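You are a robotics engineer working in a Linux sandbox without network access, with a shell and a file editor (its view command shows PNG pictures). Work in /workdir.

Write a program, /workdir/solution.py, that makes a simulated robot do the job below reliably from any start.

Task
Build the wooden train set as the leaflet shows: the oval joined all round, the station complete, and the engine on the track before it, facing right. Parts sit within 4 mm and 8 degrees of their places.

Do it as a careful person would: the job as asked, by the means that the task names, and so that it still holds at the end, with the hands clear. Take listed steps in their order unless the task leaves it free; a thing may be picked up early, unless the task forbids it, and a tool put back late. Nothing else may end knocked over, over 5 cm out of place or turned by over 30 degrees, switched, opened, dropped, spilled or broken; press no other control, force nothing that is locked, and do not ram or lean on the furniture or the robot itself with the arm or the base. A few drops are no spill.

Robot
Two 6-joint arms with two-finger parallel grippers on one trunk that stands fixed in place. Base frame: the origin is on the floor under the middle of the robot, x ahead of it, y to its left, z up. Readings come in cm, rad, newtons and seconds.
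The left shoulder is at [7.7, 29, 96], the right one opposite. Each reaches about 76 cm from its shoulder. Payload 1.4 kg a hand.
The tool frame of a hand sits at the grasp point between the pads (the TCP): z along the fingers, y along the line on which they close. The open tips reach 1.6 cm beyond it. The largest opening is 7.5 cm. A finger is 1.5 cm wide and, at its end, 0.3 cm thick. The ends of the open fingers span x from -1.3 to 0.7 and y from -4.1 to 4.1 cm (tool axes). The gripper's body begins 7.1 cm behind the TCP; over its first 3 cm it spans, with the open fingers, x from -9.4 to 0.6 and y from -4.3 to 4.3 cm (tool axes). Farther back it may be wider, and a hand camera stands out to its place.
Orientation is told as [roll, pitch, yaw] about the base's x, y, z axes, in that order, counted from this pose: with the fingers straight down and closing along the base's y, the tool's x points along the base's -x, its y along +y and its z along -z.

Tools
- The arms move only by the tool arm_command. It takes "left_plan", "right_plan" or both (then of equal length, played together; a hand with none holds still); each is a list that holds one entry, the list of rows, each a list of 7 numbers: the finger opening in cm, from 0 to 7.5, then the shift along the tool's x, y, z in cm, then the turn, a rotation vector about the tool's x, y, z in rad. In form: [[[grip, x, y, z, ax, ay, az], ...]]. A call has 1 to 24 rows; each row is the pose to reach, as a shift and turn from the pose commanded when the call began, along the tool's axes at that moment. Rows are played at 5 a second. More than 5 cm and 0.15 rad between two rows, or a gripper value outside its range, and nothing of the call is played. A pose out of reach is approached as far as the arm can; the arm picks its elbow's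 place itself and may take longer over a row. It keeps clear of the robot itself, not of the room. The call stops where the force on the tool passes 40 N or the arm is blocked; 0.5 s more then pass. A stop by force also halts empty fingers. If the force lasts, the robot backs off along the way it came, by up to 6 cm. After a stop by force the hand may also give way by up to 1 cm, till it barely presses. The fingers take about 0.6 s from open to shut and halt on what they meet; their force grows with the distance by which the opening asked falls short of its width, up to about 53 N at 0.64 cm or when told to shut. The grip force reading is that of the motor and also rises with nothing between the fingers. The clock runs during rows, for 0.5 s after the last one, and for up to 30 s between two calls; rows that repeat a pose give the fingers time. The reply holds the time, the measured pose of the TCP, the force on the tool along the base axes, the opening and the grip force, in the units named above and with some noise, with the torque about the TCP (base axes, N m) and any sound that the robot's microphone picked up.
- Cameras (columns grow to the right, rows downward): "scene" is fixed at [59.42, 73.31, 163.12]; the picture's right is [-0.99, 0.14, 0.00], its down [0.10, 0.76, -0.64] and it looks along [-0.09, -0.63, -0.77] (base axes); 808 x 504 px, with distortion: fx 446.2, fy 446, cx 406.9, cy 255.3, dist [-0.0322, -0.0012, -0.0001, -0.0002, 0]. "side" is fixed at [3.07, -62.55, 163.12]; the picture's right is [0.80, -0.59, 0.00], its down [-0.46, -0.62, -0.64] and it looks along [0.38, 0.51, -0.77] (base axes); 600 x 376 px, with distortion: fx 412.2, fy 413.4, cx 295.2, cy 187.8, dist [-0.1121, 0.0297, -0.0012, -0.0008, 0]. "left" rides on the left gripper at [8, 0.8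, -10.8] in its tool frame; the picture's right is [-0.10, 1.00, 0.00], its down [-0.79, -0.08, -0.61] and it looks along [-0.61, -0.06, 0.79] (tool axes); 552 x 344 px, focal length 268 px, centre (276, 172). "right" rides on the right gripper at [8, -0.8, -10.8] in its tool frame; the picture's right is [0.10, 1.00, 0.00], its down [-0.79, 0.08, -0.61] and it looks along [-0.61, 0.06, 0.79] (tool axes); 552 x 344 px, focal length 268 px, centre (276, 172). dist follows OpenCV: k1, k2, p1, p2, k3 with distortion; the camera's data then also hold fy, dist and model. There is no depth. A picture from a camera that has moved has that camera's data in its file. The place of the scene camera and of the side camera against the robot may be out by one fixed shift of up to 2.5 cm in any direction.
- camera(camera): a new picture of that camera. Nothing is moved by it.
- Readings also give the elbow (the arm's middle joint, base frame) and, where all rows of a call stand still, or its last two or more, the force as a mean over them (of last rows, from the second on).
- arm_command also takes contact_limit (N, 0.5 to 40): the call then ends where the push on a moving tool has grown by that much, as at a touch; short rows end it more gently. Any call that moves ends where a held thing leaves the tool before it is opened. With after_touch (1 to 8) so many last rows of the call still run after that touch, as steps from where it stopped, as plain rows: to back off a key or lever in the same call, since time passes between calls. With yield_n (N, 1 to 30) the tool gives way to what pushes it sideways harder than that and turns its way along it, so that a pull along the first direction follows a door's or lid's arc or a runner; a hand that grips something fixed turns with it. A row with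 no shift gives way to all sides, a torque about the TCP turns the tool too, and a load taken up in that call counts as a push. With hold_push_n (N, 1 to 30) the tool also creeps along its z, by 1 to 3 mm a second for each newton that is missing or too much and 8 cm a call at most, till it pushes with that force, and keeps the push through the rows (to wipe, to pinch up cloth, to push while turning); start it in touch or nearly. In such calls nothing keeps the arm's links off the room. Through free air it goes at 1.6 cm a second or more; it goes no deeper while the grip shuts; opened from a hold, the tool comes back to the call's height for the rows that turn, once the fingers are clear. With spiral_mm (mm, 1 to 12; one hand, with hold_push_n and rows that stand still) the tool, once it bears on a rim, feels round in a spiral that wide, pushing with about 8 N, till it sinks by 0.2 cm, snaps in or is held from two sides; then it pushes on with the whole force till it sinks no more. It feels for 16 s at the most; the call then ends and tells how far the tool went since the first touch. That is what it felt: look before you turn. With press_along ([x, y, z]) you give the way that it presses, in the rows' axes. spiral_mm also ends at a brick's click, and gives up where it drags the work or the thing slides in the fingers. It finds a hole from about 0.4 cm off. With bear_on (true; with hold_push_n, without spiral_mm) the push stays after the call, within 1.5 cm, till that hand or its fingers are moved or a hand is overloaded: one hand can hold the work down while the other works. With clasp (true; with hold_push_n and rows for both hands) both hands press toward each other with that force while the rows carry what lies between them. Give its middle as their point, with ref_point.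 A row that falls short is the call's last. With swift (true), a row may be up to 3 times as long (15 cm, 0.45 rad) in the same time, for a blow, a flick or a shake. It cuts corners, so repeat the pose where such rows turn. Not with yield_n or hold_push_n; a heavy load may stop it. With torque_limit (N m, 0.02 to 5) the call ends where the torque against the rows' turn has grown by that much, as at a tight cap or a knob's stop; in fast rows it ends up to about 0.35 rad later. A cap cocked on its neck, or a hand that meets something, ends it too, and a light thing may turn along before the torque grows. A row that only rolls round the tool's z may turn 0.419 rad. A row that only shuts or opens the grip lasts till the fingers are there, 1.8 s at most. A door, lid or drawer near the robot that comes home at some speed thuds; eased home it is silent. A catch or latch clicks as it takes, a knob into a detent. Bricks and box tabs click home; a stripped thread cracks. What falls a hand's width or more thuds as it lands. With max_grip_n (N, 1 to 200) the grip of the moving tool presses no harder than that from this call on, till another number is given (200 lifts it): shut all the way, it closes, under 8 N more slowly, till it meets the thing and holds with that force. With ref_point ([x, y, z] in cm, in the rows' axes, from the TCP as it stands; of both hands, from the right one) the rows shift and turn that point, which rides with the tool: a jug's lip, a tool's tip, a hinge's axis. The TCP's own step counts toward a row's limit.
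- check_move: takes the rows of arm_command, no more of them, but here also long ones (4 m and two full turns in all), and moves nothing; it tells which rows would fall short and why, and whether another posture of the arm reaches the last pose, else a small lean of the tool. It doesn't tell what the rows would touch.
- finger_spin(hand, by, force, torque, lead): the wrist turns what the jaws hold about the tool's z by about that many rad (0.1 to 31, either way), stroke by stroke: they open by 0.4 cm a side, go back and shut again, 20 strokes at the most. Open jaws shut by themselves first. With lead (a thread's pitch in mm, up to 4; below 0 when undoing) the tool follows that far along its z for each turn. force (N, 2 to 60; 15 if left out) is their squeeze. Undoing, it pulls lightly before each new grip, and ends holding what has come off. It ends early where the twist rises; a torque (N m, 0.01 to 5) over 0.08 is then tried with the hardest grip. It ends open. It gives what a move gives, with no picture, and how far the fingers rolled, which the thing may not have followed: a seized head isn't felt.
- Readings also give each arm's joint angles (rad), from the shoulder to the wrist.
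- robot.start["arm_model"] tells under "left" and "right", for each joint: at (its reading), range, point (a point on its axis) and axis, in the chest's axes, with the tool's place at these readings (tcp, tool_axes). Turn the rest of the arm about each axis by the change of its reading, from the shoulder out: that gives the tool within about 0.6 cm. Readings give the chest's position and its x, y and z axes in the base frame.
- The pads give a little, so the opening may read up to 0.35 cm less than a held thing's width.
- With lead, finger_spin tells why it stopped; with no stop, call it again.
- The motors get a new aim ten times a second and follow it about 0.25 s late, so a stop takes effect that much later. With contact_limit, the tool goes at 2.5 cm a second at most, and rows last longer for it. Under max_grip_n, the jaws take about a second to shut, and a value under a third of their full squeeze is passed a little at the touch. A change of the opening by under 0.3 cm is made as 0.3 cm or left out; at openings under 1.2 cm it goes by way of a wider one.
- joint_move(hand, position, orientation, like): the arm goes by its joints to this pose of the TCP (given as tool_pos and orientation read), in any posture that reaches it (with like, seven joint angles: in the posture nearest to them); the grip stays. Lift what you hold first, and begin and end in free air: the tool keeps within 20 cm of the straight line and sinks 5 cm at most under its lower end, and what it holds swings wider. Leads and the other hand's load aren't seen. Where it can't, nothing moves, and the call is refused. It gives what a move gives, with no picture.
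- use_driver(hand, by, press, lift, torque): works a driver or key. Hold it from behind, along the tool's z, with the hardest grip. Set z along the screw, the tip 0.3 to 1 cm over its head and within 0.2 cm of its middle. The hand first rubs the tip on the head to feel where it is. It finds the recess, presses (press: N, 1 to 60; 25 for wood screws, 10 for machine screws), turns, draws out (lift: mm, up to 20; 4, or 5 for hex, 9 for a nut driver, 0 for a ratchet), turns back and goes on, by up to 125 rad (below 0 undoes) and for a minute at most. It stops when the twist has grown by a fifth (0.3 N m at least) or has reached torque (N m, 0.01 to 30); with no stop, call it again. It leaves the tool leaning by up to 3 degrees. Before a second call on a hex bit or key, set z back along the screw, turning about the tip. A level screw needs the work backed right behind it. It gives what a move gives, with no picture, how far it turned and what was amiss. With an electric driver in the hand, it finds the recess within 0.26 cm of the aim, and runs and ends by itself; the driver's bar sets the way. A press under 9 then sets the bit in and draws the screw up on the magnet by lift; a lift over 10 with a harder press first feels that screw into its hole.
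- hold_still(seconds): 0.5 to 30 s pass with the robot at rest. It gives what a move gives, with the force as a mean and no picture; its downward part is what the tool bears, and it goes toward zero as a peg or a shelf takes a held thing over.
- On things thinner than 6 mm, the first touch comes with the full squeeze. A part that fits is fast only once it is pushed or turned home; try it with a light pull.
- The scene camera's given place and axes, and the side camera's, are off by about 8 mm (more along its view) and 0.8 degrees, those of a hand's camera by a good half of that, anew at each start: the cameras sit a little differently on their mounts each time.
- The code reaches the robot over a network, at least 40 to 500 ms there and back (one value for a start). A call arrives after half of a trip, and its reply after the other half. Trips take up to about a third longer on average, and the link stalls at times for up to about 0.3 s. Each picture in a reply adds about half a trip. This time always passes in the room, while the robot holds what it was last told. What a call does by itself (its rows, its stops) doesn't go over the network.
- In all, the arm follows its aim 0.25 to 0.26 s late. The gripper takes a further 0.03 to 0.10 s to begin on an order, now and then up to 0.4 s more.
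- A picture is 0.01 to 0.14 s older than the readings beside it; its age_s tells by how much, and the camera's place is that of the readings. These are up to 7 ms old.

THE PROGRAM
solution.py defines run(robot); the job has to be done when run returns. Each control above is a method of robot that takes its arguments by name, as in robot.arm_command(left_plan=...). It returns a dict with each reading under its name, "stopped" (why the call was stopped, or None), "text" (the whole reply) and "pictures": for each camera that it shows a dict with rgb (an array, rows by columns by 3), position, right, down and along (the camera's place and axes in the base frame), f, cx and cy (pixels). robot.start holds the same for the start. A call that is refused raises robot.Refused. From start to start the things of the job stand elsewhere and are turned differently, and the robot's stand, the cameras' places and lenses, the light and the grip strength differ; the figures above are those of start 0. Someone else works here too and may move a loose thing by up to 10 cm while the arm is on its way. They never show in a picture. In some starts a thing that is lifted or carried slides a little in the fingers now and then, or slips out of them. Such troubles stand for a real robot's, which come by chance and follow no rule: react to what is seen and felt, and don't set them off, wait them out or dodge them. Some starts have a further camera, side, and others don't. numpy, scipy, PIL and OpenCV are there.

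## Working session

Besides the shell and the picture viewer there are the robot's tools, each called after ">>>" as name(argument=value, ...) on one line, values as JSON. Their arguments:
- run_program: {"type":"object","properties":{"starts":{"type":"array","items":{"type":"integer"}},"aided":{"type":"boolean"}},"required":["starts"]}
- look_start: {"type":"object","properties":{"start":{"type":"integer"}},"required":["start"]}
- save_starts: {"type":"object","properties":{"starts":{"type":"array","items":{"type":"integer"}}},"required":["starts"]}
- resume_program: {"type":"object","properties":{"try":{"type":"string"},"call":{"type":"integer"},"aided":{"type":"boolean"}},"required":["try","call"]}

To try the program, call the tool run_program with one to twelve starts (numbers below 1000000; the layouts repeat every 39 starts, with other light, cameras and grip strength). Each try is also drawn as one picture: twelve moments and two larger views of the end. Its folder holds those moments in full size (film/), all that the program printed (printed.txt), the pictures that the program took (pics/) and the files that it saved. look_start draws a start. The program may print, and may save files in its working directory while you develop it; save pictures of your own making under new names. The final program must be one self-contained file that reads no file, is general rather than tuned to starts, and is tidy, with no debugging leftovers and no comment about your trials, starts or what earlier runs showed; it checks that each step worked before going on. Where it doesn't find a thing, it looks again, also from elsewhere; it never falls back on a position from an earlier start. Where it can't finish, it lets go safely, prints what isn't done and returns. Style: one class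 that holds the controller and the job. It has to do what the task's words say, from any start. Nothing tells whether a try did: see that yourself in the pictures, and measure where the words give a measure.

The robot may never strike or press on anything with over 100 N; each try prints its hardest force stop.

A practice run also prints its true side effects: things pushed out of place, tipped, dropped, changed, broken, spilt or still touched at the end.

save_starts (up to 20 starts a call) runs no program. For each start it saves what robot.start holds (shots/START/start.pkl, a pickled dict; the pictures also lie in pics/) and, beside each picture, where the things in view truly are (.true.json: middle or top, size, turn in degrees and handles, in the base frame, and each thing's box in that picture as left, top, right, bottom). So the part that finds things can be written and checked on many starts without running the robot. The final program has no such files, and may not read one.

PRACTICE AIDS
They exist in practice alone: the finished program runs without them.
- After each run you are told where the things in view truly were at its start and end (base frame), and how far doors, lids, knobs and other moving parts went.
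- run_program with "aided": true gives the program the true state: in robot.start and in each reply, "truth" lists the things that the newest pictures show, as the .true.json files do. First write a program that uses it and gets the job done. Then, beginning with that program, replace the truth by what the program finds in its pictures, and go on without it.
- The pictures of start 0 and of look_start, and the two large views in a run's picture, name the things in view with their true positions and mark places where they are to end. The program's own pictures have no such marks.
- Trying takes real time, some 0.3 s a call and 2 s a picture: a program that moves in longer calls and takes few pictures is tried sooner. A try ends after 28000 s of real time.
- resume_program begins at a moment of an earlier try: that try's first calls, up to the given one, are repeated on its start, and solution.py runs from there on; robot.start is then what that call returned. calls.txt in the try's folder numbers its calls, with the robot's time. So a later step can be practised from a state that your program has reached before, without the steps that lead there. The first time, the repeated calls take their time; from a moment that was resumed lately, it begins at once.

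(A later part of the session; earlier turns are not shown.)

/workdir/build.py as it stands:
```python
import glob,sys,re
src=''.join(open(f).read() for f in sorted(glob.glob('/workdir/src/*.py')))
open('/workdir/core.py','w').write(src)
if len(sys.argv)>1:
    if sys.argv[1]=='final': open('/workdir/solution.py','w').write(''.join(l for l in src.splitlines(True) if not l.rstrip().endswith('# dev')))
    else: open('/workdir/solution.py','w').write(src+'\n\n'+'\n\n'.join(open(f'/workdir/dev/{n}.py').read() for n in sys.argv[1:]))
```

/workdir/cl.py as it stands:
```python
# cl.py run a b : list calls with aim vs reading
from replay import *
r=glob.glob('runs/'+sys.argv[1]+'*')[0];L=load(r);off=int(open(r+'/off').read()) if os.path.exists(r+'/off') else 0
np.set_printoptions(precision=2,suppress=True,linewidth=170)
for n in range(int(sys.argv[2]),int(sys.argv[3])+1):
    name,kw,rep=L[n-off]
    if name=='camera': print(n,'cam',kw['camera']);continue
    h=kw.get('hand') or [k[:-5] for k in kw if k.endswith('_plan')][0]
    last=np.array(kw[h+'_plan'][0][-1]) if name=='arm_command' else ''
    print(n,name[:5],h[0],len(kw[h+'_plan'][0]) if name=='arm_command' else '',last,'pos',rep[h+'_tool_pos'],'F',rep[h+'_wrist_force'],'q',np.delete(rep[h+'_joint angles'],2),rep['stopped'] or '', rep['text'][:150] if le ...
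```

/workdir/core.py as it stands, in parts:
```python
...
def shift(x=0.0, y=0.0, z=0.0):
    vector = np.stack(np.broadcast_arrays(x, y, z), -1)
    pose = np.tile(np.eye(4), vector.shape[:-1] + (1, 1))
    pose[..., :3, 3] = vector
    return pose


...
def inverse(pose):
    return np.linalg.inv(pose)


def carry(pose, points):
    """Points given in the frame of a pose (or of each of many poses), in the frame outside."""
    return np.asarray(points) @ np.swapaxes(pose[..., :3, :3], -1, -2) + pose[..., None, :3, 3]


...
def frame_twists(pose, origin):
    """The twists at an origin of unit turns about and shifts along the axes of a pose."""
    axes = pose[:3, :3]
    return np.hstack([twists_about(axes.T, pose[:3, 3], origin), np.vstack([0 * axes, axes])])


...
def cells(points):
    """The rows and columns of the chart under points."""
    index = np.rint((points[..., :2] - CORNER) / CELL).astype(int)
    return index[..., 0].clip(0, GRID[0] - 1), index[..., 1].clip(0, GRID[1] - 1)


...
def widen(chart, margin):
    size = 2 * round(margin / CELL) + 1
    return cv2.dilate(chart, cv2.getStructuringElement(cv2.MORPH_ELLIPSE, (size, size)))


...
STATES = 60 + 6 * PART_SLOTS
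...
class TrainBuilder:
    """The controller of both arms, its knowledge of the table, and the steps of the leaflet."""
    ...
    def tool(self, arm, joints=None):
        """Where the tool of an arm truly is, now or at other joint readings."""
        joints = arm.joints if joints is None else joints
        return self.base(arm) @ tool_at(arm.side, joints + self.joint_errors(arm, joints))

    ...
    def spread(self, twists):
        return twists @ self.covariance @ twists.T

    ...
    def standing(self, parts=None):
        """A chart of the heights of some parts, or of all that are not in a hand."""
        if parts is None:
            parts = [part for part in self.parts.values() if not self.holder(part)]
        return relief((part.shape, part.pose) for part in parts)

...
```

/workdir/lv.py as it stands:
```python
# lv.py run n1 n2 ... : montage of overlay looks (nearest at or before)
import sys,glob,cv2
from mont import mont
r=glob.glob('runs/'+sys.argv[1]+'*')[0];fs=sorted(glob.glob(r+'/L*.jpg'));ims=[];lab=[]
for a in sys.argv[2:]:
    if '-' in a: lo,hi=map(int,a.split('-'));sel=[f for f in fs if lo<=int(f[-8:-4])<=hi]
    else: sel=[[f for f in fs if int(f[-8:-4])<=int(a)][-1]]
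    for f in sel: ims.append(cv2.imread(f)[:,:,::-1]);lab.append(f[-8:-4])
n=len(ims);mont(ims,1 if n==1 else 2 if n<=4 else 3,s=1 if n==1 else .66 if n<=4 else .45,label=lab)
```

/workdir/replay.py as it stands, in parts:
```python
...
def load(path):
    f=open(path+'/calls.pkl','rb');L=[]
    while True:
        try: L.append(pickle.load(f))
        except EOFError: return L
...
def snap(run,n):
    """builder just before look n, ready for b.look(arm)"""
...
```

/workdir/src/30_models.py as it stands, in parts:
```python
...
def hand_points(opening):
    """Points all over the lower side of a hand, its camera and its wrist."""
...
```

```bash
cd /workdir && python3 lv.py 043_start153 568 578 609 666; python3 cl.py 043_start153 564 580; python3 cl.py 043_start153 661 668
```

```text
564 arm_c l 20 [  0.    14.76 -40.   -11.31   0.48   0.02   1.33] pos [31.68, 7.55, 85.62] F [-0.7, -0.8, -0.1] q [ 0.67  0.3   1.97  0.69  1.27 -0.89]  
565 arm_c l 1 [ 0.    0.46  0.05  1.33 -0.    0.    0.  ] pos [31.72, 7.44, 84.18] F [-2.2, 2.4, 1.6] q [ 0.67  0.33  1.99  0.64  1.27 -0.89]  
566 cam left
567 arm_c l 1 [ 0.    0.55 -0.15  1.66  0.01  0.    0.01] pos [31.48, 7.58, 82.38] F [0.3, -0.5, 0.9] q [ 0.67  0.36  2.03  0.58  1.27 -0.89]  
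568 cam left
569 arm_c l 5 [ 0.    0.41  0.05  1.17  0.   -0.   -0.  ] pos [32.11, 7.06, 82.0] F [0.2, 0.1, 3.6] q [ 0.68  0.38  2.03  0.53  1.27 -0.89]  
570 cam left
571 arm_c l 6 [ 0.    0.1  -0.14 -0.06 -0.   -0.    0.  ] pos [32.11, 7.06, 81.99] F [0.6, 0.3, 3.5] q [ 0.67  0.37  2.04  0.52  1.27 -0.89]  
572 cam left
573 arm_c l 6 [ 0.    0.17 -0.09 -0.07 -0.    0.    0.  ] pos [31.88, 7.34, 82.04] F [-0.4, -0.1, 4.6] q [ 0.67  0.36  2.05  0.52  1.27 -0.89]  
574 cam left
575 arm_c l 8 [ 0.    0.1  -0.04 -0.   -0.    0.   -0.  ] pos [31.81, 7.44, 82.06] F [-1.0, -0.8, 5.0] q [ 0.67  0.36  2.05  0.52  1.27 -0.89]  
576 cam left
577 arm_c l 8 [ 0.   -0.03 -0.08  0.   -0.   -0.   -0.  ] pos [31.72, 7.49, 82.05] F [-0.1, 0.4, 4.8] q [ 0.67  0.36  2.06  0.53  1.27 -0.89]  
578 cam left
579 arm_c l 8 [ 0.   -0.06  0.18  0.01  0.    0.   -0.  ] pos [31.9, 7.35, 82.04] F [-1.4, -0.2, 4.3] q [ 0.67  0.36  2.05  0.53  1.27 -0.89]  
580 cam left
661 arm_c l 14 [  0.    -9.35 -29.76  -4.37   0.     0.03   0.93] pos [31.67, 5.26, 84.57] F [-0.1, -0.5, 0.3] q [ 0.84  0.57  1.63  0.98  1.53 -0.78]  
662 cam left
663 arm_c l 1 [ 0.   -0.02  0.13  1.58 -0.    0.   -0.  ] pos [31.74, 5.22, 82.88] F [-0.5, -0.3, 0.8] q [ 0.83  0.61  1.65  0.93  1.53 -0.78]  
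664 cam left
665 arm_c l 5 [ 0.   -0.03  0.11  1.23  0.    0.    0.  ] pos [31.79, 5.18, 81.74] F [-0.6, -0.3, 0.5] q [ 0.83  0.63  1.67  0.89  1.53 -0.78]  
666 cam left
667 arm_c l 2 [ 0.   -0.11  0.1  -0.13 -0.01 -0.   -0.  ] pos [31.71, 5.18, 81.69] F [-0.3, 2.4, -0.9] q [ 0.84  0.63  1.66  0.9   1.54 -0.78]  
668 cam left
```

View /workdir/v/a.png

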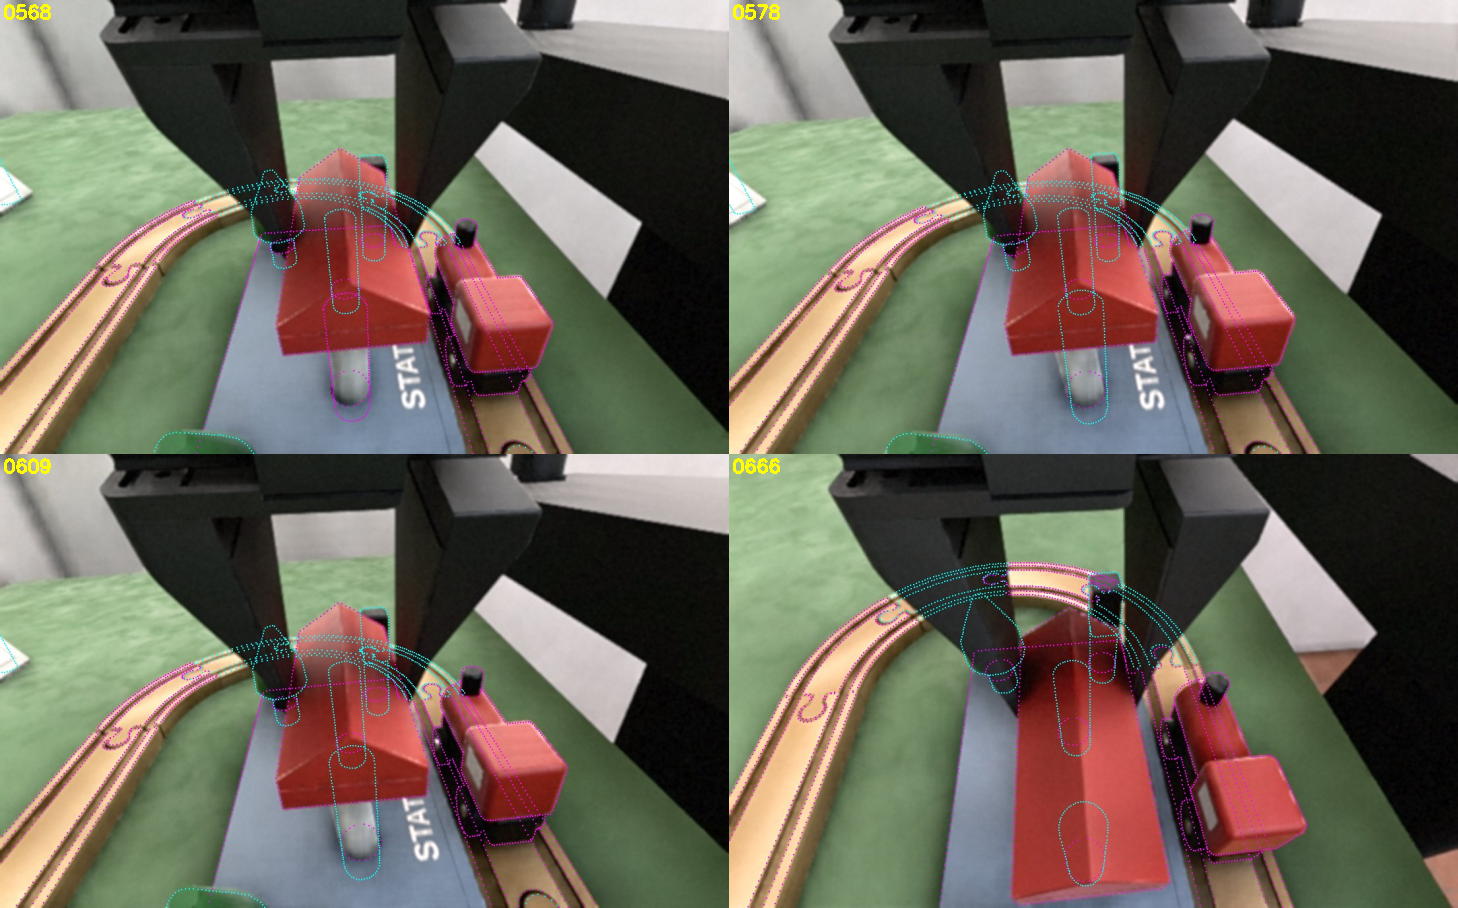

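```bash
cd /workdir && cat > t55.py <<'EOF'
from replay import *
np.set_printoptions(precision=2,suppress=True)
for n in (578,609,666):
    b,arm,pic=snap('043_start153',n);T=b.tool(arm);S=inverse(b.site)
    print(n,'tilt',np.degrees(np.arcsin(T[2,0])).round(),'tcp in station',(S@T)[:3,3],'roof',(S@arm.held.pose)[:3,3])
    for p in b.parts.values():
        if p.kind in('signal','tree','engine','post'):
            ch=widen(b.standing([p]),0.25);P=carry(T,hand_points(arm.width));c=np.where(ch[cells(P)]>0,P[:,2]-ch[cells(P)],99)
            print('  ',p.kind,(S@p.pose)[:3,3],'tilt',np.degrees((S@p.pose)[:2,2]),'clear',c.min().round(2),hand_points(arm.width)[c.argmin()] if c.min()<99 else '')
    tw=np.eye(STATES)[arm.held.rows]-frame_twists(shift(*b.site[:3,3]),arm.held.pose[:3,3])@np.eye(STATES)[b.occupants[0].rows]
    print('   sd',np.sqrt(np.diag(b.spread(tw))))
EOF
python3 t55.py; for r in runs/039* runs/04[023]*; do echo -n "$r: "; grep -c "peck roof" $r/log.txt; done | awk '$2>3'
```

```text
578 tilt -21.0 tcp in station [-0.69  5.9   8.24] roof [-0.01  5.93  6.52]
   signal [7.57 3.9  0.5 ] tilt [-0.16  0.11] clear 9.39 [-9.7  -1.68 -5.6 ]
   tree [-7.48  9.9   0.49] tilt [0.14 0.32] clear 12.7 [  2.   6. -13.]
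   tree [7.43 9.93 0.5 ] tilt [-0.25 -0.09] clear 9.87 [-9.7   2.81 -5.6 ]
   engine [-0.15 -0.04  0.88] tilt [ 0.68 -0.27] clear 6.34 [-0.96 -3.98 -3.7 ]
   post [-3.01  5.92  0.5 ] tilt [-0.15 -0.03] clear 6.61 [ 1.   -0.56 -5.6 ]
   post [3.   5.97 0.5 ] tilt [0.3  0.02] clear 8.99 [-5.69 -0.56 -5.6 ]
   post [20.07 37.12  0.05] tilt [6.9  2.04] clear 99.0 
   sd [0.01 0.01 0.01 0.07 0.1  0.06]
609 tilt -21.0 tcp in station [-0.73  6.02  8.23] roof [-0.05  6.04  6.51]
   signal [7.54 3.95 0.5 ] tilt [-0.16  0.12] clear 99.0 
   tree [-7.46  9.94  0.49] tilt [0.15 0.32] clear 99.0 
   tree [7.45 9.96 0.49] tilt [-0.25 -0.09] clear 9.88 [-9.7   2.81 -5.6 ]
   engine [-0.17 -0.03  0.88] tilt [ 0.7  -0.35] clear 6.53 [ 0.52 -4.32 -4.5 ]
   post [-3.09  6.04  0.5 ] tilt [-0.26  0.29] clear 6.6 [ 1.   -0.56 -5.6 ]
   post [3.02 6.   0.5 ] tilt [0.3  0.02] clear 8.98 [-5.69 -0.56 -5.6 ]
   post [20.11 37.13  0.05] tilt [6.91 2.04] clear 99.0 
   sd [0.01 0.01 0.01 0.07 0.09 0.05]
666 tilt -1.0 tcp in station [1.86 5.87 7.59] roof [-0.    5.87  5.75]
   signal [7.59 3.94 0.5 ] tilt [-0.14  0.12] clear 3.05 [-4.69 -2.3  -2.9 ]
   tree [-7.39  9.9   0.48] tilt [0.   0.23] clear 9.6 [ 9.6  2.2 -9.2]
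   tree [7.45 9.92 0.49] tilt [-0.11 -0.04] clear 3.44 [-4.69  3.65 -2.9 ]
   engine [-0.11 -0.05  0.87] tilt [ 0.76 -0.36] clear 7.87 [ 0.52 -4.65 -5.3 ]
   post [-3.04  5.96  0.5 ] tilt [0.08 0.19] clear 99.0 
   post [2.95 5.92 0.5 ] tilt [0.27 0.04] clear 6.69 [-0.34  0.56 -5.6 ]
   post [20.07 37.14  0.04] tilt [6.91 2.04] clear 99.0 
   sd [0.01 0.01 0.01 0.07 0.08 0.06]
runs/042_start136: 4
runs/043_start139: 6
runs/043_start153: 26
```

```bash
cd /workdir && cat > t56.py <<'EOF'
from replay import *
import re,collections
res=collections.defaultdict(list)
for r in sorted(glob.glob('runs/03[5689]*')+glob.glob('runs/04*')):
    if not os.path.exists(r+'/log.txt') or os.path.exists(r+'/off'): continue
    cur=None
    for l in open(r+'/log.txt'):
        m=re.match(r'\s*\[(\d+)\] (hover|peck) (\w+) (\w) ',l)
        if not m: continue
        if m[2]=='hover':
            d=pickle.load(open(r+'/K%04d.pkl'%int(m[1]),'rb'));arm=d['arms'][m[4]=='r'];T=TrainBuilder(None).tool(arm)
            cur=[0];res[m[3],int(round(np.degrees(np.arcsin(T[2,0]))/5)*5)].append(cur)
        else: cur[0]+=1
for k in sorted(res):
    v=[c[0] for c in res[k]];print(k,len(v),'mean %.1f'%np.mean(v),sorted(v)[-8:])
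EOF
python3 t56.py
```

```text
('curve', -30) 4 mean 1.2 [1, 1, 1, 2]
('curve', -20) 57 mean 1.6 [3, 3, 3, 3, 3, 4, 4, 5]
('curve', -15) 1 mean 1.0 [1]
('curve', -10) 80 mean 2.0 [4, 4, 5, 5, 5, 6, 6, 11]
('curve', -5) 3 mean 1.7 [1, 1, 3]
('curve', 0) 334 mean 1.3 [4, 4, 4, 5, 5, 7, 7, 12]
('curve', 10) 2 mean 1.0 [1, 1]
('curve', 15) 15 mean 1.5 [1, 1, 1, 2, 2, 2, 3, 3]
('engine', -5) 1 mean 2.0 [2]
('engine', 0) 57 mean 2.9 [4, 5, 6, 6, 8, 9, 12, 13]
('engine', 15) 3 mean 2.0 [2, 2, 2]
('post', -30) 2 mean 2.0 [2, 2]
('post', -20) 27 mean 2.6 [2, 2, 3, 3, 3, 3, 5, 12]
('post', 0) 93 mean 2.2 [3, 3, 3, 3, 3, 3, 4, 4]
('post', 5) 2 mean 2.0 [2, 2]
('roof', -20) 9 mean 4.6 [2, 2, 2, 2, 2, 5, 12, 12]
('roof', -10) 13 mean 2.5 [2, 2, 2, 2, 2, 2, 4, 6]
('roof', 0) 39 mean 2.0 [2, 2, 2, 2, 2, 2, 2, 2]
('roof', 15) 2 mean 2.0 [2, 2]
('signal', -20) 5 mean 2.0 [2, 2, 2, 2, 2]
('signal', -10) 2 mean 2.0 [2, 2]
('signal', 0) 54 mean 2.1 [2, 2, 2, 2, 2, 2, 3, 6]
('straight', -30) 2 mean 4.5 [3, 6]
('straight', -20) 35 mean 2.9 [3, 4, 4, 5, 6, 7, 12, 12]
('straight', -10) 11 mean 1.1 [1, 1, 1, 1, 1, 1, 1, 2]
('straight', 0) 14 mean 1.9 [2, 2, 2, 2, 2, 3, 3, 3]
('straight', 15) 1 mean 3.0 [3]
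('tree', -30) 3 mean 2.3 [2, 2, 3]
('tree', -20) 25 mean 2.5 [2, 3, 3, 3, 3, 4, 5, 6]
('tree', 0) 93 mean 2.3 [3, 3, 4, 4, 4, 4, 5, 5]
('tree', 5) 1 mean 3.0 [3]
```

```bash
cd /workdir && python3 build.py final && python3 lint.py | grep -v "^unused local\|^shadows"; wc -l solution.py; grep -n "#" solution.py | grep -v "# ----" | cut -c1-140; grep -n "^class \|^import\|^from\|print(\|open(\|pickle\|truth\|self.say\|self.note" solution.py; cp solution.py final_v1.py; md5sum solution.py
```

```text
unused ['run', '__init__']
attrs never read set()
2168 solution.py
105:# With a straighter elbow the arm gets soft, and at last its friction reads as a hard push.
109:# The robot keeps its hands off its trunk, a slab between these corners, and off a ball at each
110:# shoulder. For that a hand counts as some balls: x, y, z and radius.
116:# An arm's errors: offsets, sag per unit of load and present play of its joints; twists of its base
117:# and of its camera's mount.
214:# For each paint: a mix of red, green and blue, and the least value that this has on the paint, in
215:# the open and in the shadow of a hand.
219:# Mixes for brightness and for the two ways in which a colour can differ from that of the cloth.
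385:# The station is held with a fingertip in the hole of each post.
446:# Sections of a finger from its tip up: z in the tool's frame, x of its back edge, and how far its
447:# inner and outer faces lie beyond half the opening. All have the same front edge.
863:# How far a part may be shifted and turned and still count as sitting in its seat.
934:# How far a part may be from where it is expected, if need be: tilt, turn, slide and rise. Only a
935:# camera that is near can tell the last of these.
937:# Where each hand looks from, the first place also being where it waits: x, y, z, yaw and tilt.
10:from collections import Counter
11:from itertools import product
12:from types import SimpleNamespace as Record
14:import cv2
15:import numpy as np
16:from scipy.linalg import block_diag
17:from scipy.spatial import ConvexHull
18:from scipy.spatial.transform import Rotation
942:class TrainBuilder:
2125:            print("Setback:", trouble)
2145:        print("Not in place: " + ", ".join(undone) if undone else "The train set is built.")
e7a8144b95de57a5f534df990bc12142  solution.py
```

>>> run_program(starts=[195,196,197,198,199,200,201,202,203,204,205,206])

```text
start 195: the program ran to its end; ended at 793 s after 619 calls; force stops 0; side effects: none; picture: runs/044_start195/film.png
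truly, at the start (base frame, cm): toy station middle [43.5, 6.0, 74.9], turned -87.0 degrees; curved track middle [66.3, -25.6, 74.6], turned -13.0 degrees; curved track middle [52.5, -20.3, 74.6], turned 123.0 degrees; curved track middle [42.2, -23.0, 74.6], turned -105.0 degrees; curved track middle [32.0, -18.5, 74.6], turned -75.0 degrees; straight track middle [39.8, -35.7, 74.6], turned -25.0 degrees; curved track middle [61.3, 23.5, 74.6], turned 136.0 degrees; curved track middle [48.9, 22.3, 74.6], turned -140.0 degrees; curved track middle [51.6, 35.6, 74.6], turned 107.0 degrees; curved track middle [31.8, 25.7, 74.6], turned -96.0 degrees; toy engine middle [39.5, 43.1, 76.6], turned 15.0 degrees; roof post middle [61.4, -6.8, 77.0], turned -131.0 degrees; roof post middle [62.7, -47.3, 77.0], turned 2.0 degrees; toy signal middle [50.8, -31.1, 77.5], turned -53.0 degrees; toy tree middle [80.4, 44.9, 77.3], turned -61.0 degrees; toy tree middle [64.5, -0.6, 77.3], turned -82.0 degrees
truly, at the end (base frame, cm): toy station middle [35.0, 5.9, 74.9], turned -91.0 degrees; curved track middle [31.3, 16.5, 74.6], turned -114.0 degrees; curved track middle [44.4, -10.3, 74.6], turned 21.0 degrees; curved track middle [36.8, -10.5, 74.6], turned -23.0 degrees; curved track middle [31.2, -5.5, 74.6], turned -68.0 degrees; straight track middle [50.4, 6.6, 74.6], turned 90.0 degrees; curved track middle [36.4, 22.0, 74.6], turned -158.0 degrees; curved track middle [49.2, 17.2, 74.6], turned 112.0 degrees; curved track middle [43.8, 22.3, 74.6], turned 156.0 degrees; curved track middle [49.4, -4.8, 74.6], turned 67.0 degrees; toy engine middle [30.2, 6.0, 77.6], turned -90.0 degrees; roof post middle [36.3, 2.8, 77.5], turned -98.0 degrees; roof post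 middle [36.3, 8.8, 77.5], turned 103.0 degrees; toy signal middle [34.2, -1.6, 78.0], turned -90.0 degrees; toy tree middle [40.2, -1.7, 77.8], turned -20.0 degrees; toy tree middle [40.3, 13.4, 77.8], turned 68.0 degrees
Setback: the left arm was stopped: stopped in row 9 (left hand): the held thing left the tool; the commanded pose is now the measured one
The train set is built.

start 196: the program ran to its end; ended at 760 s after 597 calls; force stops 0; side effects: none; picture: runs/044_start196/film.png
truly, at the start (base frame, cm): toy station middle [43.5, 7.3, 74.9], turned -91.0 degrees; curved track middle [57.8, -14.4, 74.6], turned -3.0 degrees; curved track middle [50.7, -25.3, 74.6], turned 91.0 degrees; curved track middle [42.3, -17.7, 74.6], turned -98.0 degrees; curved track middle [31.4, -21.1, 74.6], turned -98.0 degrees; straight track middle [37.5, -38.1, 74.6], turned 144.0 degrees; curved track middle [60.7, 35.1, 74.6], turned 12.0 degrees; curved track middle [52.0, 24.7, 74.6], turned 40.0 degrees; curved track middle [42.3, 37.4, 74.6], turned 92.0 degrees; curved track middle [34.5, 38.6, 74.6], turned -101.0 degrees; toy engine middle [39.7, 50.6, 76.6], turned -111.0 degrees; roof post middle [55.2, 2.7, 77.0], turned 38.0 degrees; roof post middle [44.6, -26.2, 77.0], turned -5.0 degrees; toy signal middle [71.1, -22.7, 77.5], turned -124.0 degrees; toy tree middle [50.1, 34.4, 77.3], turned -11.0 degrees; toy tree middle [67.1, -32.0, 77.3], turned 50.0 degrees
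truly, at the end (base frame, cm): toy station middle [34.9, 5.9, 74.9], turned -88.0 degrees; curved track middle [49.6, -4.2, 74.6], turned 68.0 degrees; curved track middle [30.7, 16.3, 74.6], turned -112.0 degrees; curved track middle [37.2, -10.5, 74.6], turned -21.0 degrees; curved track middle [44.6, -9.9, 74.6], turned 24.0 degrees; straight track middle [50.2, 7.2, 74.6], turned 92.0 degrees; curved track middle [35.7, 22.0, 74.6], turned -156.0 degrees; curved track middle [43.1, 22.5, 74.6], turned 159.0 degrees; curved track middle [31.6, -5.6, 74.6], turned -66.0 degrees; curved track middle [48.6, 17.7, 74.6], turned 114.0 degrees; toy engine middle [30.0, 5.8, 77.6], turned -89.0 degrees; roof post middle [36.1, 3.0, 77.5], turned -18.0 degrees; roof post middle [35.9, 9.0, 77.5], turned -159.0 degrees; toy signal middle [34.2, -1.6, 78.0], turned -88.0 degrees; toy tree middle [39.8, 13.6, 77.8], turned -42.0 degrees; toy tree middle [40.2, -1.4, 77.8], turned -64.0 degrees
Setback: the roof is not where it was expected
The train set is built.

start 197: the program ran to its end; ended at 622 s after 475 calls; force stops 0; side effects: none; picture: runs/044_start197/film.png
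truly, at the start (base frame, cm): toy station middle [40.0, 4.1, 74.9], turned -137.0 degrees; curved track middle [55.3, -18.4, 74.6], turned -57.0 degrees; curved track middle [46.0, -18.3, 74.6], turned 92.0 degrees; curved track middle [37.0, -20.5, 74.6], turned -91.0 degrees; curved track middle [30.4, -14.7, 74.6], turned -95.0 degrees; straight track middle [39.5, -35.2, 74.6], turned -17.0 degrees; curved track middle [48.1, 29.1, 74.6], turned -69.0 degrees; curved track middle [51.1, 43.9, 74.6], turned 177.0 degrees; curved track middle [37.6, 38.4, 74.6], turned 83.0 degrees; curved track middle [30.0, 25.4, 74.6], turned -110.0 degrees; toy engine middle [26.3, 53.6, 76.6], turned -74.0 degrees; roof post middle [39.4, -47.9, 77.0], turned -147.0 degrees; roof post middle [58.1, -31.6, 77.0], turned -18.0 degrees; toy signal middle [52.1, -35.1, 77.5], turned -121.0 degrees; toy tree middle [38.9, 22.5, 77.3], turned 67.0 degrees; toy tree middle [34.8, -43.2, 77.3], turned -161.0 degrees
truly, at the end (base frame, cm): toy station middle [32.7, -4.0, 74.9], turned -90.0 degrees; curved track middle [47.3, -14.4, 74.6], turned 68.0 degrees; curved track middle [42.4, -20.1, 74.6], turned 23.0 degrees; curved track middle [34.8, -20.5, 74.6], turned -22.0 degrees; curved track middle [29.2, -15.5, 74.6], turned -67.0 degrees; straight track middle [47.9, -3.0, 74.6], turned 91.0 degrees; curved track middle [28.7, 6.5, 74.6], turned -112.0 degrees; curved track middle [46.6, 7.5, 74.6], turned 113.0 degrees; curved track middle [33.7, 12.1, 74.6], turned -157.0 degrees; curved track middle [41.2, 12.4, 74.6], turned 158.0 degrees; toy engine middle [27.9, -4.1, 77.6], turned -89.0 degrees; roof post middle [33.9, -1.0, 77.5], turned -88.0 degrees; roof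 post middle [33.9, -7.1, 77.5], turned 75.0 degrees; toy signal middle [32.0, -11.5, 78.0], turned -90.0 degrees; toy tree middle [37.8, 3.6, 77.8], turned 179.0 degrees; toy tree middle [37.9, -11.5, 77.8], turned 139.0 degrees
Setback: the curve is not where it was expected
The train set is built.

start 198: the program ran to its end; ended at 971 s after 631 calls; force stops 0; side effects: none; picture: runs/044_start198/film.png
truly, at the start (base frame, cm): toy station middle [39.0, -1.8, 74.9], turned 30.0 degrees; curved track middle [51.9, -16.5, 74.6], turned 178.0 degrees; curved track middle [48.7, -25.8, 74.6], turned 83.0 degrees; curved track middle [39.6, -19.6, 74.6], turned -73.0 degrees; curved track middle [27.4, -20.0, 74.6], turned -108.0 degrees; straight track middle [34.6, -42.7, 74.6], turned -2.0 degrees; curved track middle [55.7, 34.5, 74.6], turned 112.0 degrees; curved track middle [45.7, 19.2, 74.6], turned 107.0 degrees; curved track middle [36.7, 28.6, 74.6], turned 84.0 degrees; curved track middle [26.7, 30.7, 74.6], turned -77.0 degrees; toy engine middle [33.6, 47.5, 76.6], turned 71.0 degrees; roof post middle [35.9, -52.0, 77.0], turned -144.0 degrees; roof post middle [60.2, -38.2, 77.0], turned 112.0 degrees; toy signal middle [46.1, -44.5, 77.5], turned -99.0 degrees; toy tree middle [55.4, 43.8, 77.3], turned 87.0 degrees; toy tree middle [67.7, -27.2, 77.3], turned -72.0 degrees
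truly, at the end (base frame, cm): toy station middle [31.9, -4.3, 74.9], turned -88.0 degrees; curved track middle [41.9, -20.2, 74.6], turned 24.0 degrees; curved track middle [28.7, -15.8, 74.6], turned -65.0 degrees; curved track middle [46.7, -14.4, 74.6], turned 69.0 degrees; curved track middle [34.4, -20.8, 74.6], turned -22.0 degrees; straight track middle [47.2, -3.0, 74.6], turned 92.0 degrees; curved track middle [39.9, 12.3, 74.6], turned 159.0 degrees; curved track middle [45.6, 7.5, 74.6], turned 114.0 degrees; curved track middle [32.5, 11.8, 74.6], turned -156.0 degrees; curved track middle [27.6, 6.1, 74.6], turned -111.0 degrees; toy engine middle [27.1, -4.6, 77.6], turned -88.0 degrees; roof post middle [33.0, -1.3, 77.5], turned -77.0 degrees; roof post middle [33.2, -7.3, 77.5], turned -144.0 degrees; toy signal middle [31.4, -11.8, 78.0], turned -88.0 degrees; toy tree middle [36.9, 3.3, 77.8], turned -106.0 degrees; toy tree middle [37.3, -11.6, 77.8], turned -40.0 degrees
Setback: the right arm was stopped: stopped in row 3 (right hand): the held thing left the tool; the commanded pose is now the measured one
Setback: the left arm was stopped: stopped in row 6 (left hand): the held thing left the tool; the commanded pose is now the measured one
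The train set is built.

start 199: the program ran to its end; ended at 795 s after 643 calls; force stops 0; side effects: none; picture: runs/044_start199/film.png
truly, at the start (base frame, cm): toy station middle [40.1, 17.5, 74.9], turned -167.0 degrees; curved track middle [38.8, -0.4, 74.6], turned 67.0 degrees; curved track middle [48.2, -11.8, 74.6], turned 172.0 degrees; curved track middle [36.8, -21.5, 74.6], turned 111.0 degrees; curved track middle [23.2, -11.6, 74.6], turned -76.0 degrees; straight track middle [27.3, -35.2, 74.6], turned 29.0 degrees; curved track middle [62.9, 39.0, 74.6], turned 87.0 degrees; curved track middle [44.5, 34.6, 74.6], turned -60.0 degrees; curved track middle [32.3, 35.0, 74.6], turned 102.0 degrees; curved track middle [20.8, 35.5, 74.6], turned -91.0 degrees; toy engine middle [36.6, 53.0, 76.6], turned 61.0 degrees; roof post middle [55.5, -21.1, 77.0], turned 85.0 degrees; roof post middle [25.4, -25.9, 77.0], turned 176.0 degrees; toy signal middle [60.4, -23.5, 77.5], turned -105.0 degrees; toy tree middle [49.4, 50.2, 77.3], turned -31.0 degrees; toy tree middle [53.2, -41.0, 77.3], turned -139.0 degrees
truly, at the end (base frame, cm): toy station middle [30.6, 5.9, 74.9], turned -91.0 degrees; curved track middle [32.3, -10.6, 74.6], turned -22.0 degrees; curved track middle [39.8, -10.3, 74.6], turned 22.0 degrees; curved track middle [45.0, -4.8, 74.6], turned 67.0 degrees; curved track middle [26.9, -5.4, 74.6], turned -68.0 degrees; straight track middle [46.0, 6.6, 74.6], turned 89.0 degrees; curved track middle [26.7, 16.4, 74.6], turned -112.0 degrees; curved track middle [39.5, 22.2, 74.6], turned 157.0 degrees; curved track middle [44.8, 17.1, 74.6], turned 112.0 degrees; curved track middle [31.8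, 21.9, 74.6], turned -159.0 degrees; toy engine middle [25.8, 5.9, 77.6], turned -92.0 degrees; roof post middle [31.7, 2.9, 77.5], turned -131.0 degrees; roof post middle [31.8, 8.9, 77.5], turned 168.0 degrees; toy signal middle [29.7, -1.5, 78.0], turned -90.0 degrees; toy tree middle [35.8, 13.4, 77.8], turned 67.0 degrees; toy tree middle [35.7, -1.7, 77.8], turned 113.0 degrees
Setback: the fingers did not close on the station as they should
Setback: the left arm was stopped: stopped in row 5 (left hand): the held thing left the tool; the commanded pose is now the measured one
Setback: the fingers do not get round the tree
The train set is built.

start 200: the program ran to its end; ended at 793 s after 645 calls; force stops 0; side effects: none; picture: runs/044_start200/film.png
truly, at the start (base frame, cm): toy station middle [27.8, 3.3, 74.9], turned -84.0 degrees; curved track middle [46.6, -9.3, 74.6], turned -11.0 degrees; curved track middle [35.6, -20.5, 74.6], turned 94.0 degrees; curved track middle [28.7, -22.7, 74.6], turned -92.0 degrees; curved track middle [18.1, -22.6, 74.6], turned -98.0 degrees; straight track middle [21.2, -33.0, 74.6], turned -8.0 degrees; curved track middle [51.3, 28.9, 74.6], turned -14.0 degrees; curved track middle [39.3, 38.0, 74.6], turned -85.0 degrees; curved track middle [24.4, 20.2, 74.6], turned 147.0 degrees; curved track middle [23.8, 40.6, 74.6], turned 169.0 degrees; toy engine middle [19.9, 49.4, 76.6], turned 17.0 degrees; roof post middle [61.4, -32.8, 77.0], turned 86.0 degrees; roof post middle [36.8, -30.2, 77.0], turned -65.0 degrees; toy signal middle [54.5, -15.8, 77.5], turned -85.0 degrees; toy tree middle [30.9, 29.2, 77.3], turned 59.0 degrees; toy tree middle [53.2, -20.5, 77.3], turned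 -100.0 degrees
truly, at the end (base frame, cm): toy station middle [30.8, 4.4, 74.9], turned -89.0 degrees; curved track middle [40.4, -11.6, 74.6], turned 24.0 degrees; curved track middle [33.0, -12.1, 74.6], turned -22.0 degrees; curved track middle [45.3, -6.0, 74.6], turned 68.0 degrees; curved track middle [26.7, 14.8, 74.6], turned -111.0 degrees; straight track middle [46.1, 5.4, 74.6], turned 91.0 degrees; curved track middle [31.6, 20.5, 74.6], turned -157.0 degrees; curved track middle [27.3, -7.2, 74.6], turned -67.0 degrees; curved track middle [44.6, 15.9, 74.6], turned 113.0 degrees; curved track middle [39.2, 20.9, 74.6], turned 158.0 degrees; toy engine middle [26.0, 4.4, 77.6], turned -89.0 degrees; roof post middle [32.0, 1.4, 77.5], turned 171.0 degrees; roof post middle [31.9, 7.4, 77.5], turned -23.0 degrees; toy signal middle [30.1, -3.2, 78.0], turned -89.0 degrees; toy tree middle [35.8, 12.0, 77.8], turned 33.0 degrees; toy tree middle [36.0, -3.1, 77.8], turned 123.0 degrees
Setback: the fingers did not close on the signal as they should
Setback: the signal is not where it was expected
The train set is built.

start 201: the program ran to its end; ended at 721 s after 589 calls; force stops 0; side effects: none; picture: runs/044_start201/film.png
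truly, at the start (base frame, cm): toy station middle [43.5, 7.9, 74.9], turned 167.0 degrees; curved track middle [59.4, -23.7, 74.6], turned 81.0 degrees; curved track middle [56.6, -8.2, 74.6], turned -38.0 degrees; curved track middle [48.4, -20.2, 74.6], turned 89.0 degrees; curved track middle [38.7, -13.5, 74.6], turned -70.0 degrees; straight track middle [50.3, -34.2, 74.6], turned -4.0 degrees; curved track middle [71.3, 39.5, 74.6], turned 127.0 degrees; curved track middle [58.9, 28.3, 74.6], turned -51.0 degrees; curved track middle [48.3, 29.0, 74.6], turned 102.0 degrees; curved track middle [39.0, 27.2, 74.6], turned -63.0 degrees; toy engine middle [36.7, 42.4, 76.6], turned -4.0 degrees; roof post middle [55.6, -42.2, 77.0], turned -163.0 degrees; roof post middle [47.1, -5.5, 77.0], turned -66.0 degrees; toy signal middle [53.5, -24.3, 77.5], turned -57.0 degrees; toy tree middle [37.4, 49.8, 77.3], turned 35.0 degrees; toy tree middle [72.6, -48.2, 77.3], turned -107.0 degrees
truly, at the end (base frame, cm): toy station middle [39.6, -5.7, 74.9], turned -89.0 degrees; curved track middle [49.3, -21.6, 74.6], turned 23.0 degrees; curved track middle [54.2, -16.1, 74.6], turned 69.0 degrees; curved track middle [36.1, -17.2, 74.6], turned -66.0 degrees; curved track middle [41.7, -22.1, 74.6], turned -21.0 degrees; straight track middle [54.9, -4.6, 74.6], turned 91.0 degrees; curved track middle [35.5, 4.7, 74.6], turned -112.0 degrees; curved track middle [40.5, 10.4, 74.6], turned -156.0 degrees; curved track middle [53.5, 5.9, 74.6], turned 114.0 degrees; curved track middle [48.0, 10.8, 74.6], turned 158.0 degrees; toy engine middle [34.8, -5.8, 77.6], turned -90.0 degrees; roof post middle [40.8, -8.7, 77.5], turned -59.0 degrees; roof post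 middle [40.8, -2.7, 77.5], turned 53.0 degrees; toy signal middle [38.9, -13.2, 78.0], turned -89.0 degrees; toy tree middle [44.7, 1.9, 77.8], turned -55.0 degrees; toy tree middle [44.8, -13.1, 77.8], turned 29.0 degrees
The train set is built.

start 202: the program ran to its end; ended at 688 s after 500 calls; force stops 0; side effects: none; picture: runs/044_start202/film.png
truly, at the start (base frame, cm): toy station middle [38.3, 11.3, 74.9], turned 170.0 degrees; curved track middle [61.6, -26.7, 74.6], turned -114.0 degrees; curved track middle [49.5, -17.5, 74.6], turned 1.0 degrees; curved track middle [38.8, -23.6, 74.6], turned 81.0 degrees; curved track middle [26.1, -18.0, 74.6], turned -102.0 degrees; straight track middle [37.2, -36.1, 74.6], turned 9.0 degrees; curved track middle [66.9, 35.5, 74.6], turned -55.0 degrees; curved track middle [50.4, 34.1, 74.6], turned -62.0 degrees; curved track middle [41.1, 29.0, 74.6], turned 79.0 degrees; curved track middle [31.6, 27.9, 74.6], turned -109.0 degrees; toy engine middle [32.6, 45.9, 76.6], turned 29.0 degrees; roof post middle [28.9, -44.0, 77.0], turned 68.0 degrees; roof post middle [24.4, -36.0, 77.0], turned -62.0 degrees; toy signal middle [51.4, -28.7, 77.5], turned -109.0 degrees; toy tree middle [56.4, 49.4, 77.3], turned -11.0 degrees; toy tree middle [47.3, -8.6, 77.3], turned -21.0 degrees
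truly, at the end (base frame, cm): toy station middle [32.7, 4.6, 74.9], turned -90.0 degrees; curved track middle [33.8, 20.7, 74.6], turned -158.0 degrees; curved track middle [34.5, -11.9, 74.6], turned -23.0 degrees; curved track middle [29.0, -6.8, 74.6], turned -67.0 degrees; curved track middle [42.1, -11.5, 74.6], turned 23.0 degrees; straight track middle [48.0, 5.3, 74.6], turned 90.0 degrees; curved track middle [28.8, 15.2, 74.6], turned -112.0 degrees; curved track middle [41.3, 21.0, 74.6], turned 158.0 degrees; curved track middle [47.0, -6.1, 74.6], turned 67.0 degrees; curved track middle [46.8, 15.9, 74.6], turned 112.0 degrees; toy engine middle [27.9, 4.7, 77.5], turned -90.0 degrees; roof post middle [33.8, 7.6, 77.5], turned 7.0 degrees; roof post middle [33.8, 1.5, 77.5], turned -10.0 degrees; toy signal middle [31.8, -2.9, 78.0], turned -90.0 degrees; toy tree middle [37.8, -2.9, 77.8], turned -61.0 degrees; toy tree middle [37.8, 12.0, 77.8], turned -105.0 degrees
Setback: the fingers did not close on the station as they should
The train set is built.

start 203: the program ran to its end; ended at 722 s after 529 calls; force stops 0; side effects: none; picture: runs/044_start203/film.png
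truly, at the start (base frame, cm): toy station middle [37.0, 7.5, 74.9], turned 155.0 degrees; curved track middle [51.2, -12.1, 74.6], turned -74.0 degrees; curved track middle [41.9, -14.5, 74.6], turned 83.0 degrees; curved track middle [34.0, -15.0, 74.6], turned -104.0 degrees; curved track middle [21.7, -12.3, 74.6], turned -71.0 degrees; straight track middle [35.9, -29.0, 74.6], turned -1.0 degrees; curved track middle [59.3, 43.0, 74.6], turned -167.0 degrees; curved track middle [43.3, 26.4, 74.6], turned -92.0 degrees; curved track middle [35.5, 33.8, 74.6], turned 73.0 degrees; curved track middle [25.6, 33.2, 74.6], turned -103.0 degrees; toy engine middle [32.1, 50.3, 76.6], turned -3.0 degrees; roof post middle [23.0, -24.5, 77.0], turned 140.0 degrees; roof post middle [60.5, -30.0, 77.0], turned -71.0 degrees; toy signal middle [50.2, -21.2, 77.5], turned -126.0 degrees; toy tree middle [53.9, 19.2, 77.3], turned 125.0 degrees; toy tree middle [62.6, -20.3, 77.3], turned 148.0 degrees
truly, at the end (base frame, cm): toy station middle [30.8, 2.2, 74.9], turned -90.0 degrees; curved track middle [40.3, -13.7, 74.6], turned 23.0 degrees; curved track middle [27.3, -9.2, 74.6], turned -67.0 degrees; curved track middle [32.9, -14.2, 74.6], turned -22.0 degrees; curved track middle [44.7, 13.7, 74.6], turned 114.0 degrees; straight track middle [46.0, 3.3, 74.6], turned 91.0 degrees; curved track middle [26.7, 12.7, 74.6], turned -112.0 degrees; curved track middle [39.2, 18.7, 74.6], turned 158.0 degrees; curved track middle [45.4, -8.2, 74.6], turned 69.0 degrees; curved track middle [31.8, 18.3, 74.6], turned -157.0 degrees; toy engine middle [26.0, 2.2, 77.6], turned -89.0 degrees; roof post middle [32.0, 5.2, 77.5], turned 153.0 degrees; roof post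 middle [31.9, -0.8, 77.5], turned -99.0 degrees; toy signal middle [30.0, -5.4, 78.0], turned -89.0 degrees; toy tree middle [35.8, 9.8, 77.8], turned -105.0 degrees; toy tree middle [36.0, -5.3, 77.8], turned -163.0 degrees
Setback: the curve is not where it was expected
The train set is built.

start 204: the program ran to its end; ended at 872 s after 572 calls; force stops 0; side effects: none; picture: runs/044_start204/film.png
truly, at the start (base frame, cm): toy station middle [35.5, 13.5, 74.9], turned -86.0 degrees; curved track middle [50.5, -13.8, 74.6], turned 163.0 degrees; curved track middle [46.0, -4.0, 74.6], turned 169.0 degrees; curved track middle [40.0, -16.3, 74.6], turned -101.0 degrees; curved track middle [27.9, -9.8, 74.6], turned -90.0 degrees; straight track middle [36.0, -29.2, 74.6], turned -12.0 degrees; curved track middle [39.6, 58.3, 74.6], turned 6.0 degrees; curved track middle [58.1, 35.9, 74.6], turned -82.0 degrees; curved track middle [44.2, 30.5, 74.6], turned -32.0 degrees; curved track middle [33.0, 41.8, 74.6], turned -47.0 degrees; toy engine middle [26.3, 56.5, 76.6], turned 76.0 degrees; roof post middle [47.9, 7.2, 77.0], turned 112.0 degrees; roof post middle [61.4, -32.7, 77.0], turned -171.0 degrees; toy signal middle [54.5, -25.1, 77.5], turned -95.0 degrees; toy tree middle [52.0, 59.6, 77.3], turned -42.0 degrees; toy tree middle [48.7, -23.2, 77.3], turned -131.0 degrees
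truly, at the end (base frame, cm): toy station middle [32.4, 6.2, 74.9], turned -90.0 degrees; curved track middle [41.9, -9.9, 74.6], turned 23.0 degrees; curved track middle [47.0, -4.3, 74.6], turned 69.0 degrees; curved track middle [34.5, -10.2, 74.6], turned -22.0 degrees; curved track middle [29.0, -5.1, 74.6], turned -67.0 degrees; straight track middle [47.7, 7.2, 74.6], turned 90.0 degrees; curved track middle [33.5, 22.3, 74.6], turned -158.0 degrees; curved track middle [41.0, 22.7, 74.6], turned 158.0 degrees; curved track middle [28.5, 16.8, 74.6], turned -112.0 degrees; curved track middle [46.5, 17.6, 74.6], turned 113.0 degrees; toy engine middle [27.6, 6.2, 77.6], turned -91.0 degrees; roof post middle [33.6, 9.3, 77.5], turned 165.0 degrees; roof post middle [33.6, 3.2, 77.5], turned -79.0 degrees; toy signal middle [31.6, -1.3, 78.0], turned -89.0 degrees; toy tree middle [37.7, -1.2, 77.8], turned -107.0 degrees; toy tree middle [37.6, 13.8, 77.8], turned -81.0 degrees
Setback: the left arm was stopped: stopped in row 1 (left hand): the held thing left the tool; the commanded pose is now the measured one
The train set is built.

start 205: the program ran to its end; ended at 698 s after 530 calls; force stops 0; side effects: none; picture: runs/044_start205/film.png
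truly, at the start (base frame, cm): toy station middle [41.0, 5.7, 74.9], turned -9.0 degrees; curved track middle [65.2, -13.2, 74.6], turned 37.0 degrees; curved track middle [43.2, -30.0, 74.6], turned -81.0 degrees; curved track middle [37.2, -14.0, 74.6], turned 103.0 degrees; curved track middle [22.4, -12.9, 74.6], turned -93.0 degrees; straight track middle [28.1, -42.6, 74.6], turned -146.0 degrees; curved track middle [49.2, 22.3, 74.6], turned -144.0 degrees; curved track middle [49.0, 40.0, 74.6], turned -110.0 degrees; curved track middle [34.6, 38.3, 74.6], turned 85.0 degrees; curved track middle [23.2, 35.4, 74.6], turned -74.0 degrees; toy engine middle [28.5, 51.3, 76.6], turned 43.0 degrees; roof post middle [55.5, 4.9, 77.0], turned -167.0 degrees; roof post middle [60.6, -25.9, 77.0], turned 67.0 degrees; toy signal middle [54.5, -28.9, 77.5], turned -89.0 degrees; toy tree middle [41.9, 49.4, 77.3], turned 102.0 degrees; toy tree middle [51.4, -12.9, 77.3], turned 155.0 degrees
truly, at the end (base frame, cm): toy station middle [32.3, -5.8, 74.9], turned -89.0 degrees; curved track middle [28.2, 4.7, 74.6], turned -112.0 degrees; curved track middle [41.9, -21.8, 74.6], turned 23.0 degrees; curved track middle [34.4, -22.2, 74.6], turned -22.0 degrees; curved track middle [28.8, -17.2, 74.6], turned -67.0 degrees; straight track middle [47.7, -4.7, 74.6], turned 91.0 degrees; curved track middle [40.7, 10.7, 74.6], turned 158.0 degrees; curved track middle [46.3, 5.8, 74.6], turned 113.0 degrees; curved track middle [47.0, -16.1, 74.6], turned 69.0 degrees; curved track middle [33.3, 10.3, 74.6], turned -157.0 degrees; toy engine middle [27.6, -5.8, 77.5], turned -89.0 degrees; roof post middle [33.5, -8.8, 77.5], turned 10.0 degrees; roof post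 middle [33.5, -2.8, 77.5], turned 155.0 degrees; toy signal middle [31.6, -13.3, 78.0], turned -89.0 degrees; toy tree middle [37.5, 1.8, 77.8], turned -107.0 degrees; toy tree middle [37.5, -13.3, 77.8], turned -166.0 degrees
The train set is built.

start 206: the program ran to its end; ended at 753 s after 539 calls; force stops 0; side effects: none; picture: runs/044_start206/film.png
truly, at the start (base frame, cm): toy station middle [41.0, 9.7, 74.9], turned -137.0 degrees; curved track middle [58.6, -7.9, 74.6], turned 105.0 degrees; curved track middle [50.1, -12.5, 74.6], turned -92.0 degrees; curved track middle [40.4, -22.7, 74.6], turned -81.0 degrees; curved track middle [29.4, -21.7, 74.6], turned -64.0 degrees; straight track middle [43.3, -34.3, 74.6], turned -160.0 degrees; curved track middle [56.0, 29.7, 74.6], turned -4.0 degrees; curved track middle [45.5, 30.5, 74.6], turned -85.0 degrees; curved track middle [29.3, 36.2, 74.6], turned -159.0 degrees; curved track middle [33.8, 27.2, 74.6], turned -172.0 degrees; toy engine middle [34.6, 45.9, 76.6], turned -21.0 degrees; roof post middle [60.6, 8.6, 77.0], turned 21.0 degrees; roof post middle [58.6, -25.8, 77.0], turned 17.0 degrees; toy signal middle [67.6, -18.5, 77.5], turned -95.0 degrees; toy tree middle [56.2, 37.5, 77.3], turned 40.0 degrees; toy tree middle [48.6, -43.1, 77.3], turned 145.0 degrees
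truly, at the end (base frame, cm): toy station middle [30.2, 4.0, 74.9], turned -88.0 degrees; curved track middle [26.0, 14.4, 74.6], turned -111.0 degrees; curved track middle [40.0, -11.8, 74.6], turned 24.0 degrees; curved track middle [27.0, -7.5, 74.6], turned -66.0 degrees; curved track middle [32.6, -12.3, 74.6], turned -21.0 degrees; straight track middle [45.5, 5.3, 74.6], turned 91.0 degrees; curved track middle [30.9, 20.1, 74.6], turned -156.0 degrees; curved track middle [44.8, -6.1, 74.6], turned 69.0 degrees; curved track middle [38.3, 20.7, 74.6], turned 159.0 degrees; curved track middle [44.0, 15.7, 74.6], turned 114.0 degrees; toy engine middle [25.3, 3.8, 77.6], turned -88.0 degrees; roof post middle [31.5, 1.1, 77.5], turned 134.0 degrees; roof post middle [31.3, 7.0, 77.5], turned 142.0 degrees; toy signal middle [29.6, -3.5, 78.0], turned -89.0 degrees; toy tree middle [35.1, 11.7, 77.8], turned 64.0 degrees; toy tree middle [35.5, -3.4, 77.8], turned 44.0 degrees
Setback: the curve is not where it was expected
The train set is built.
```

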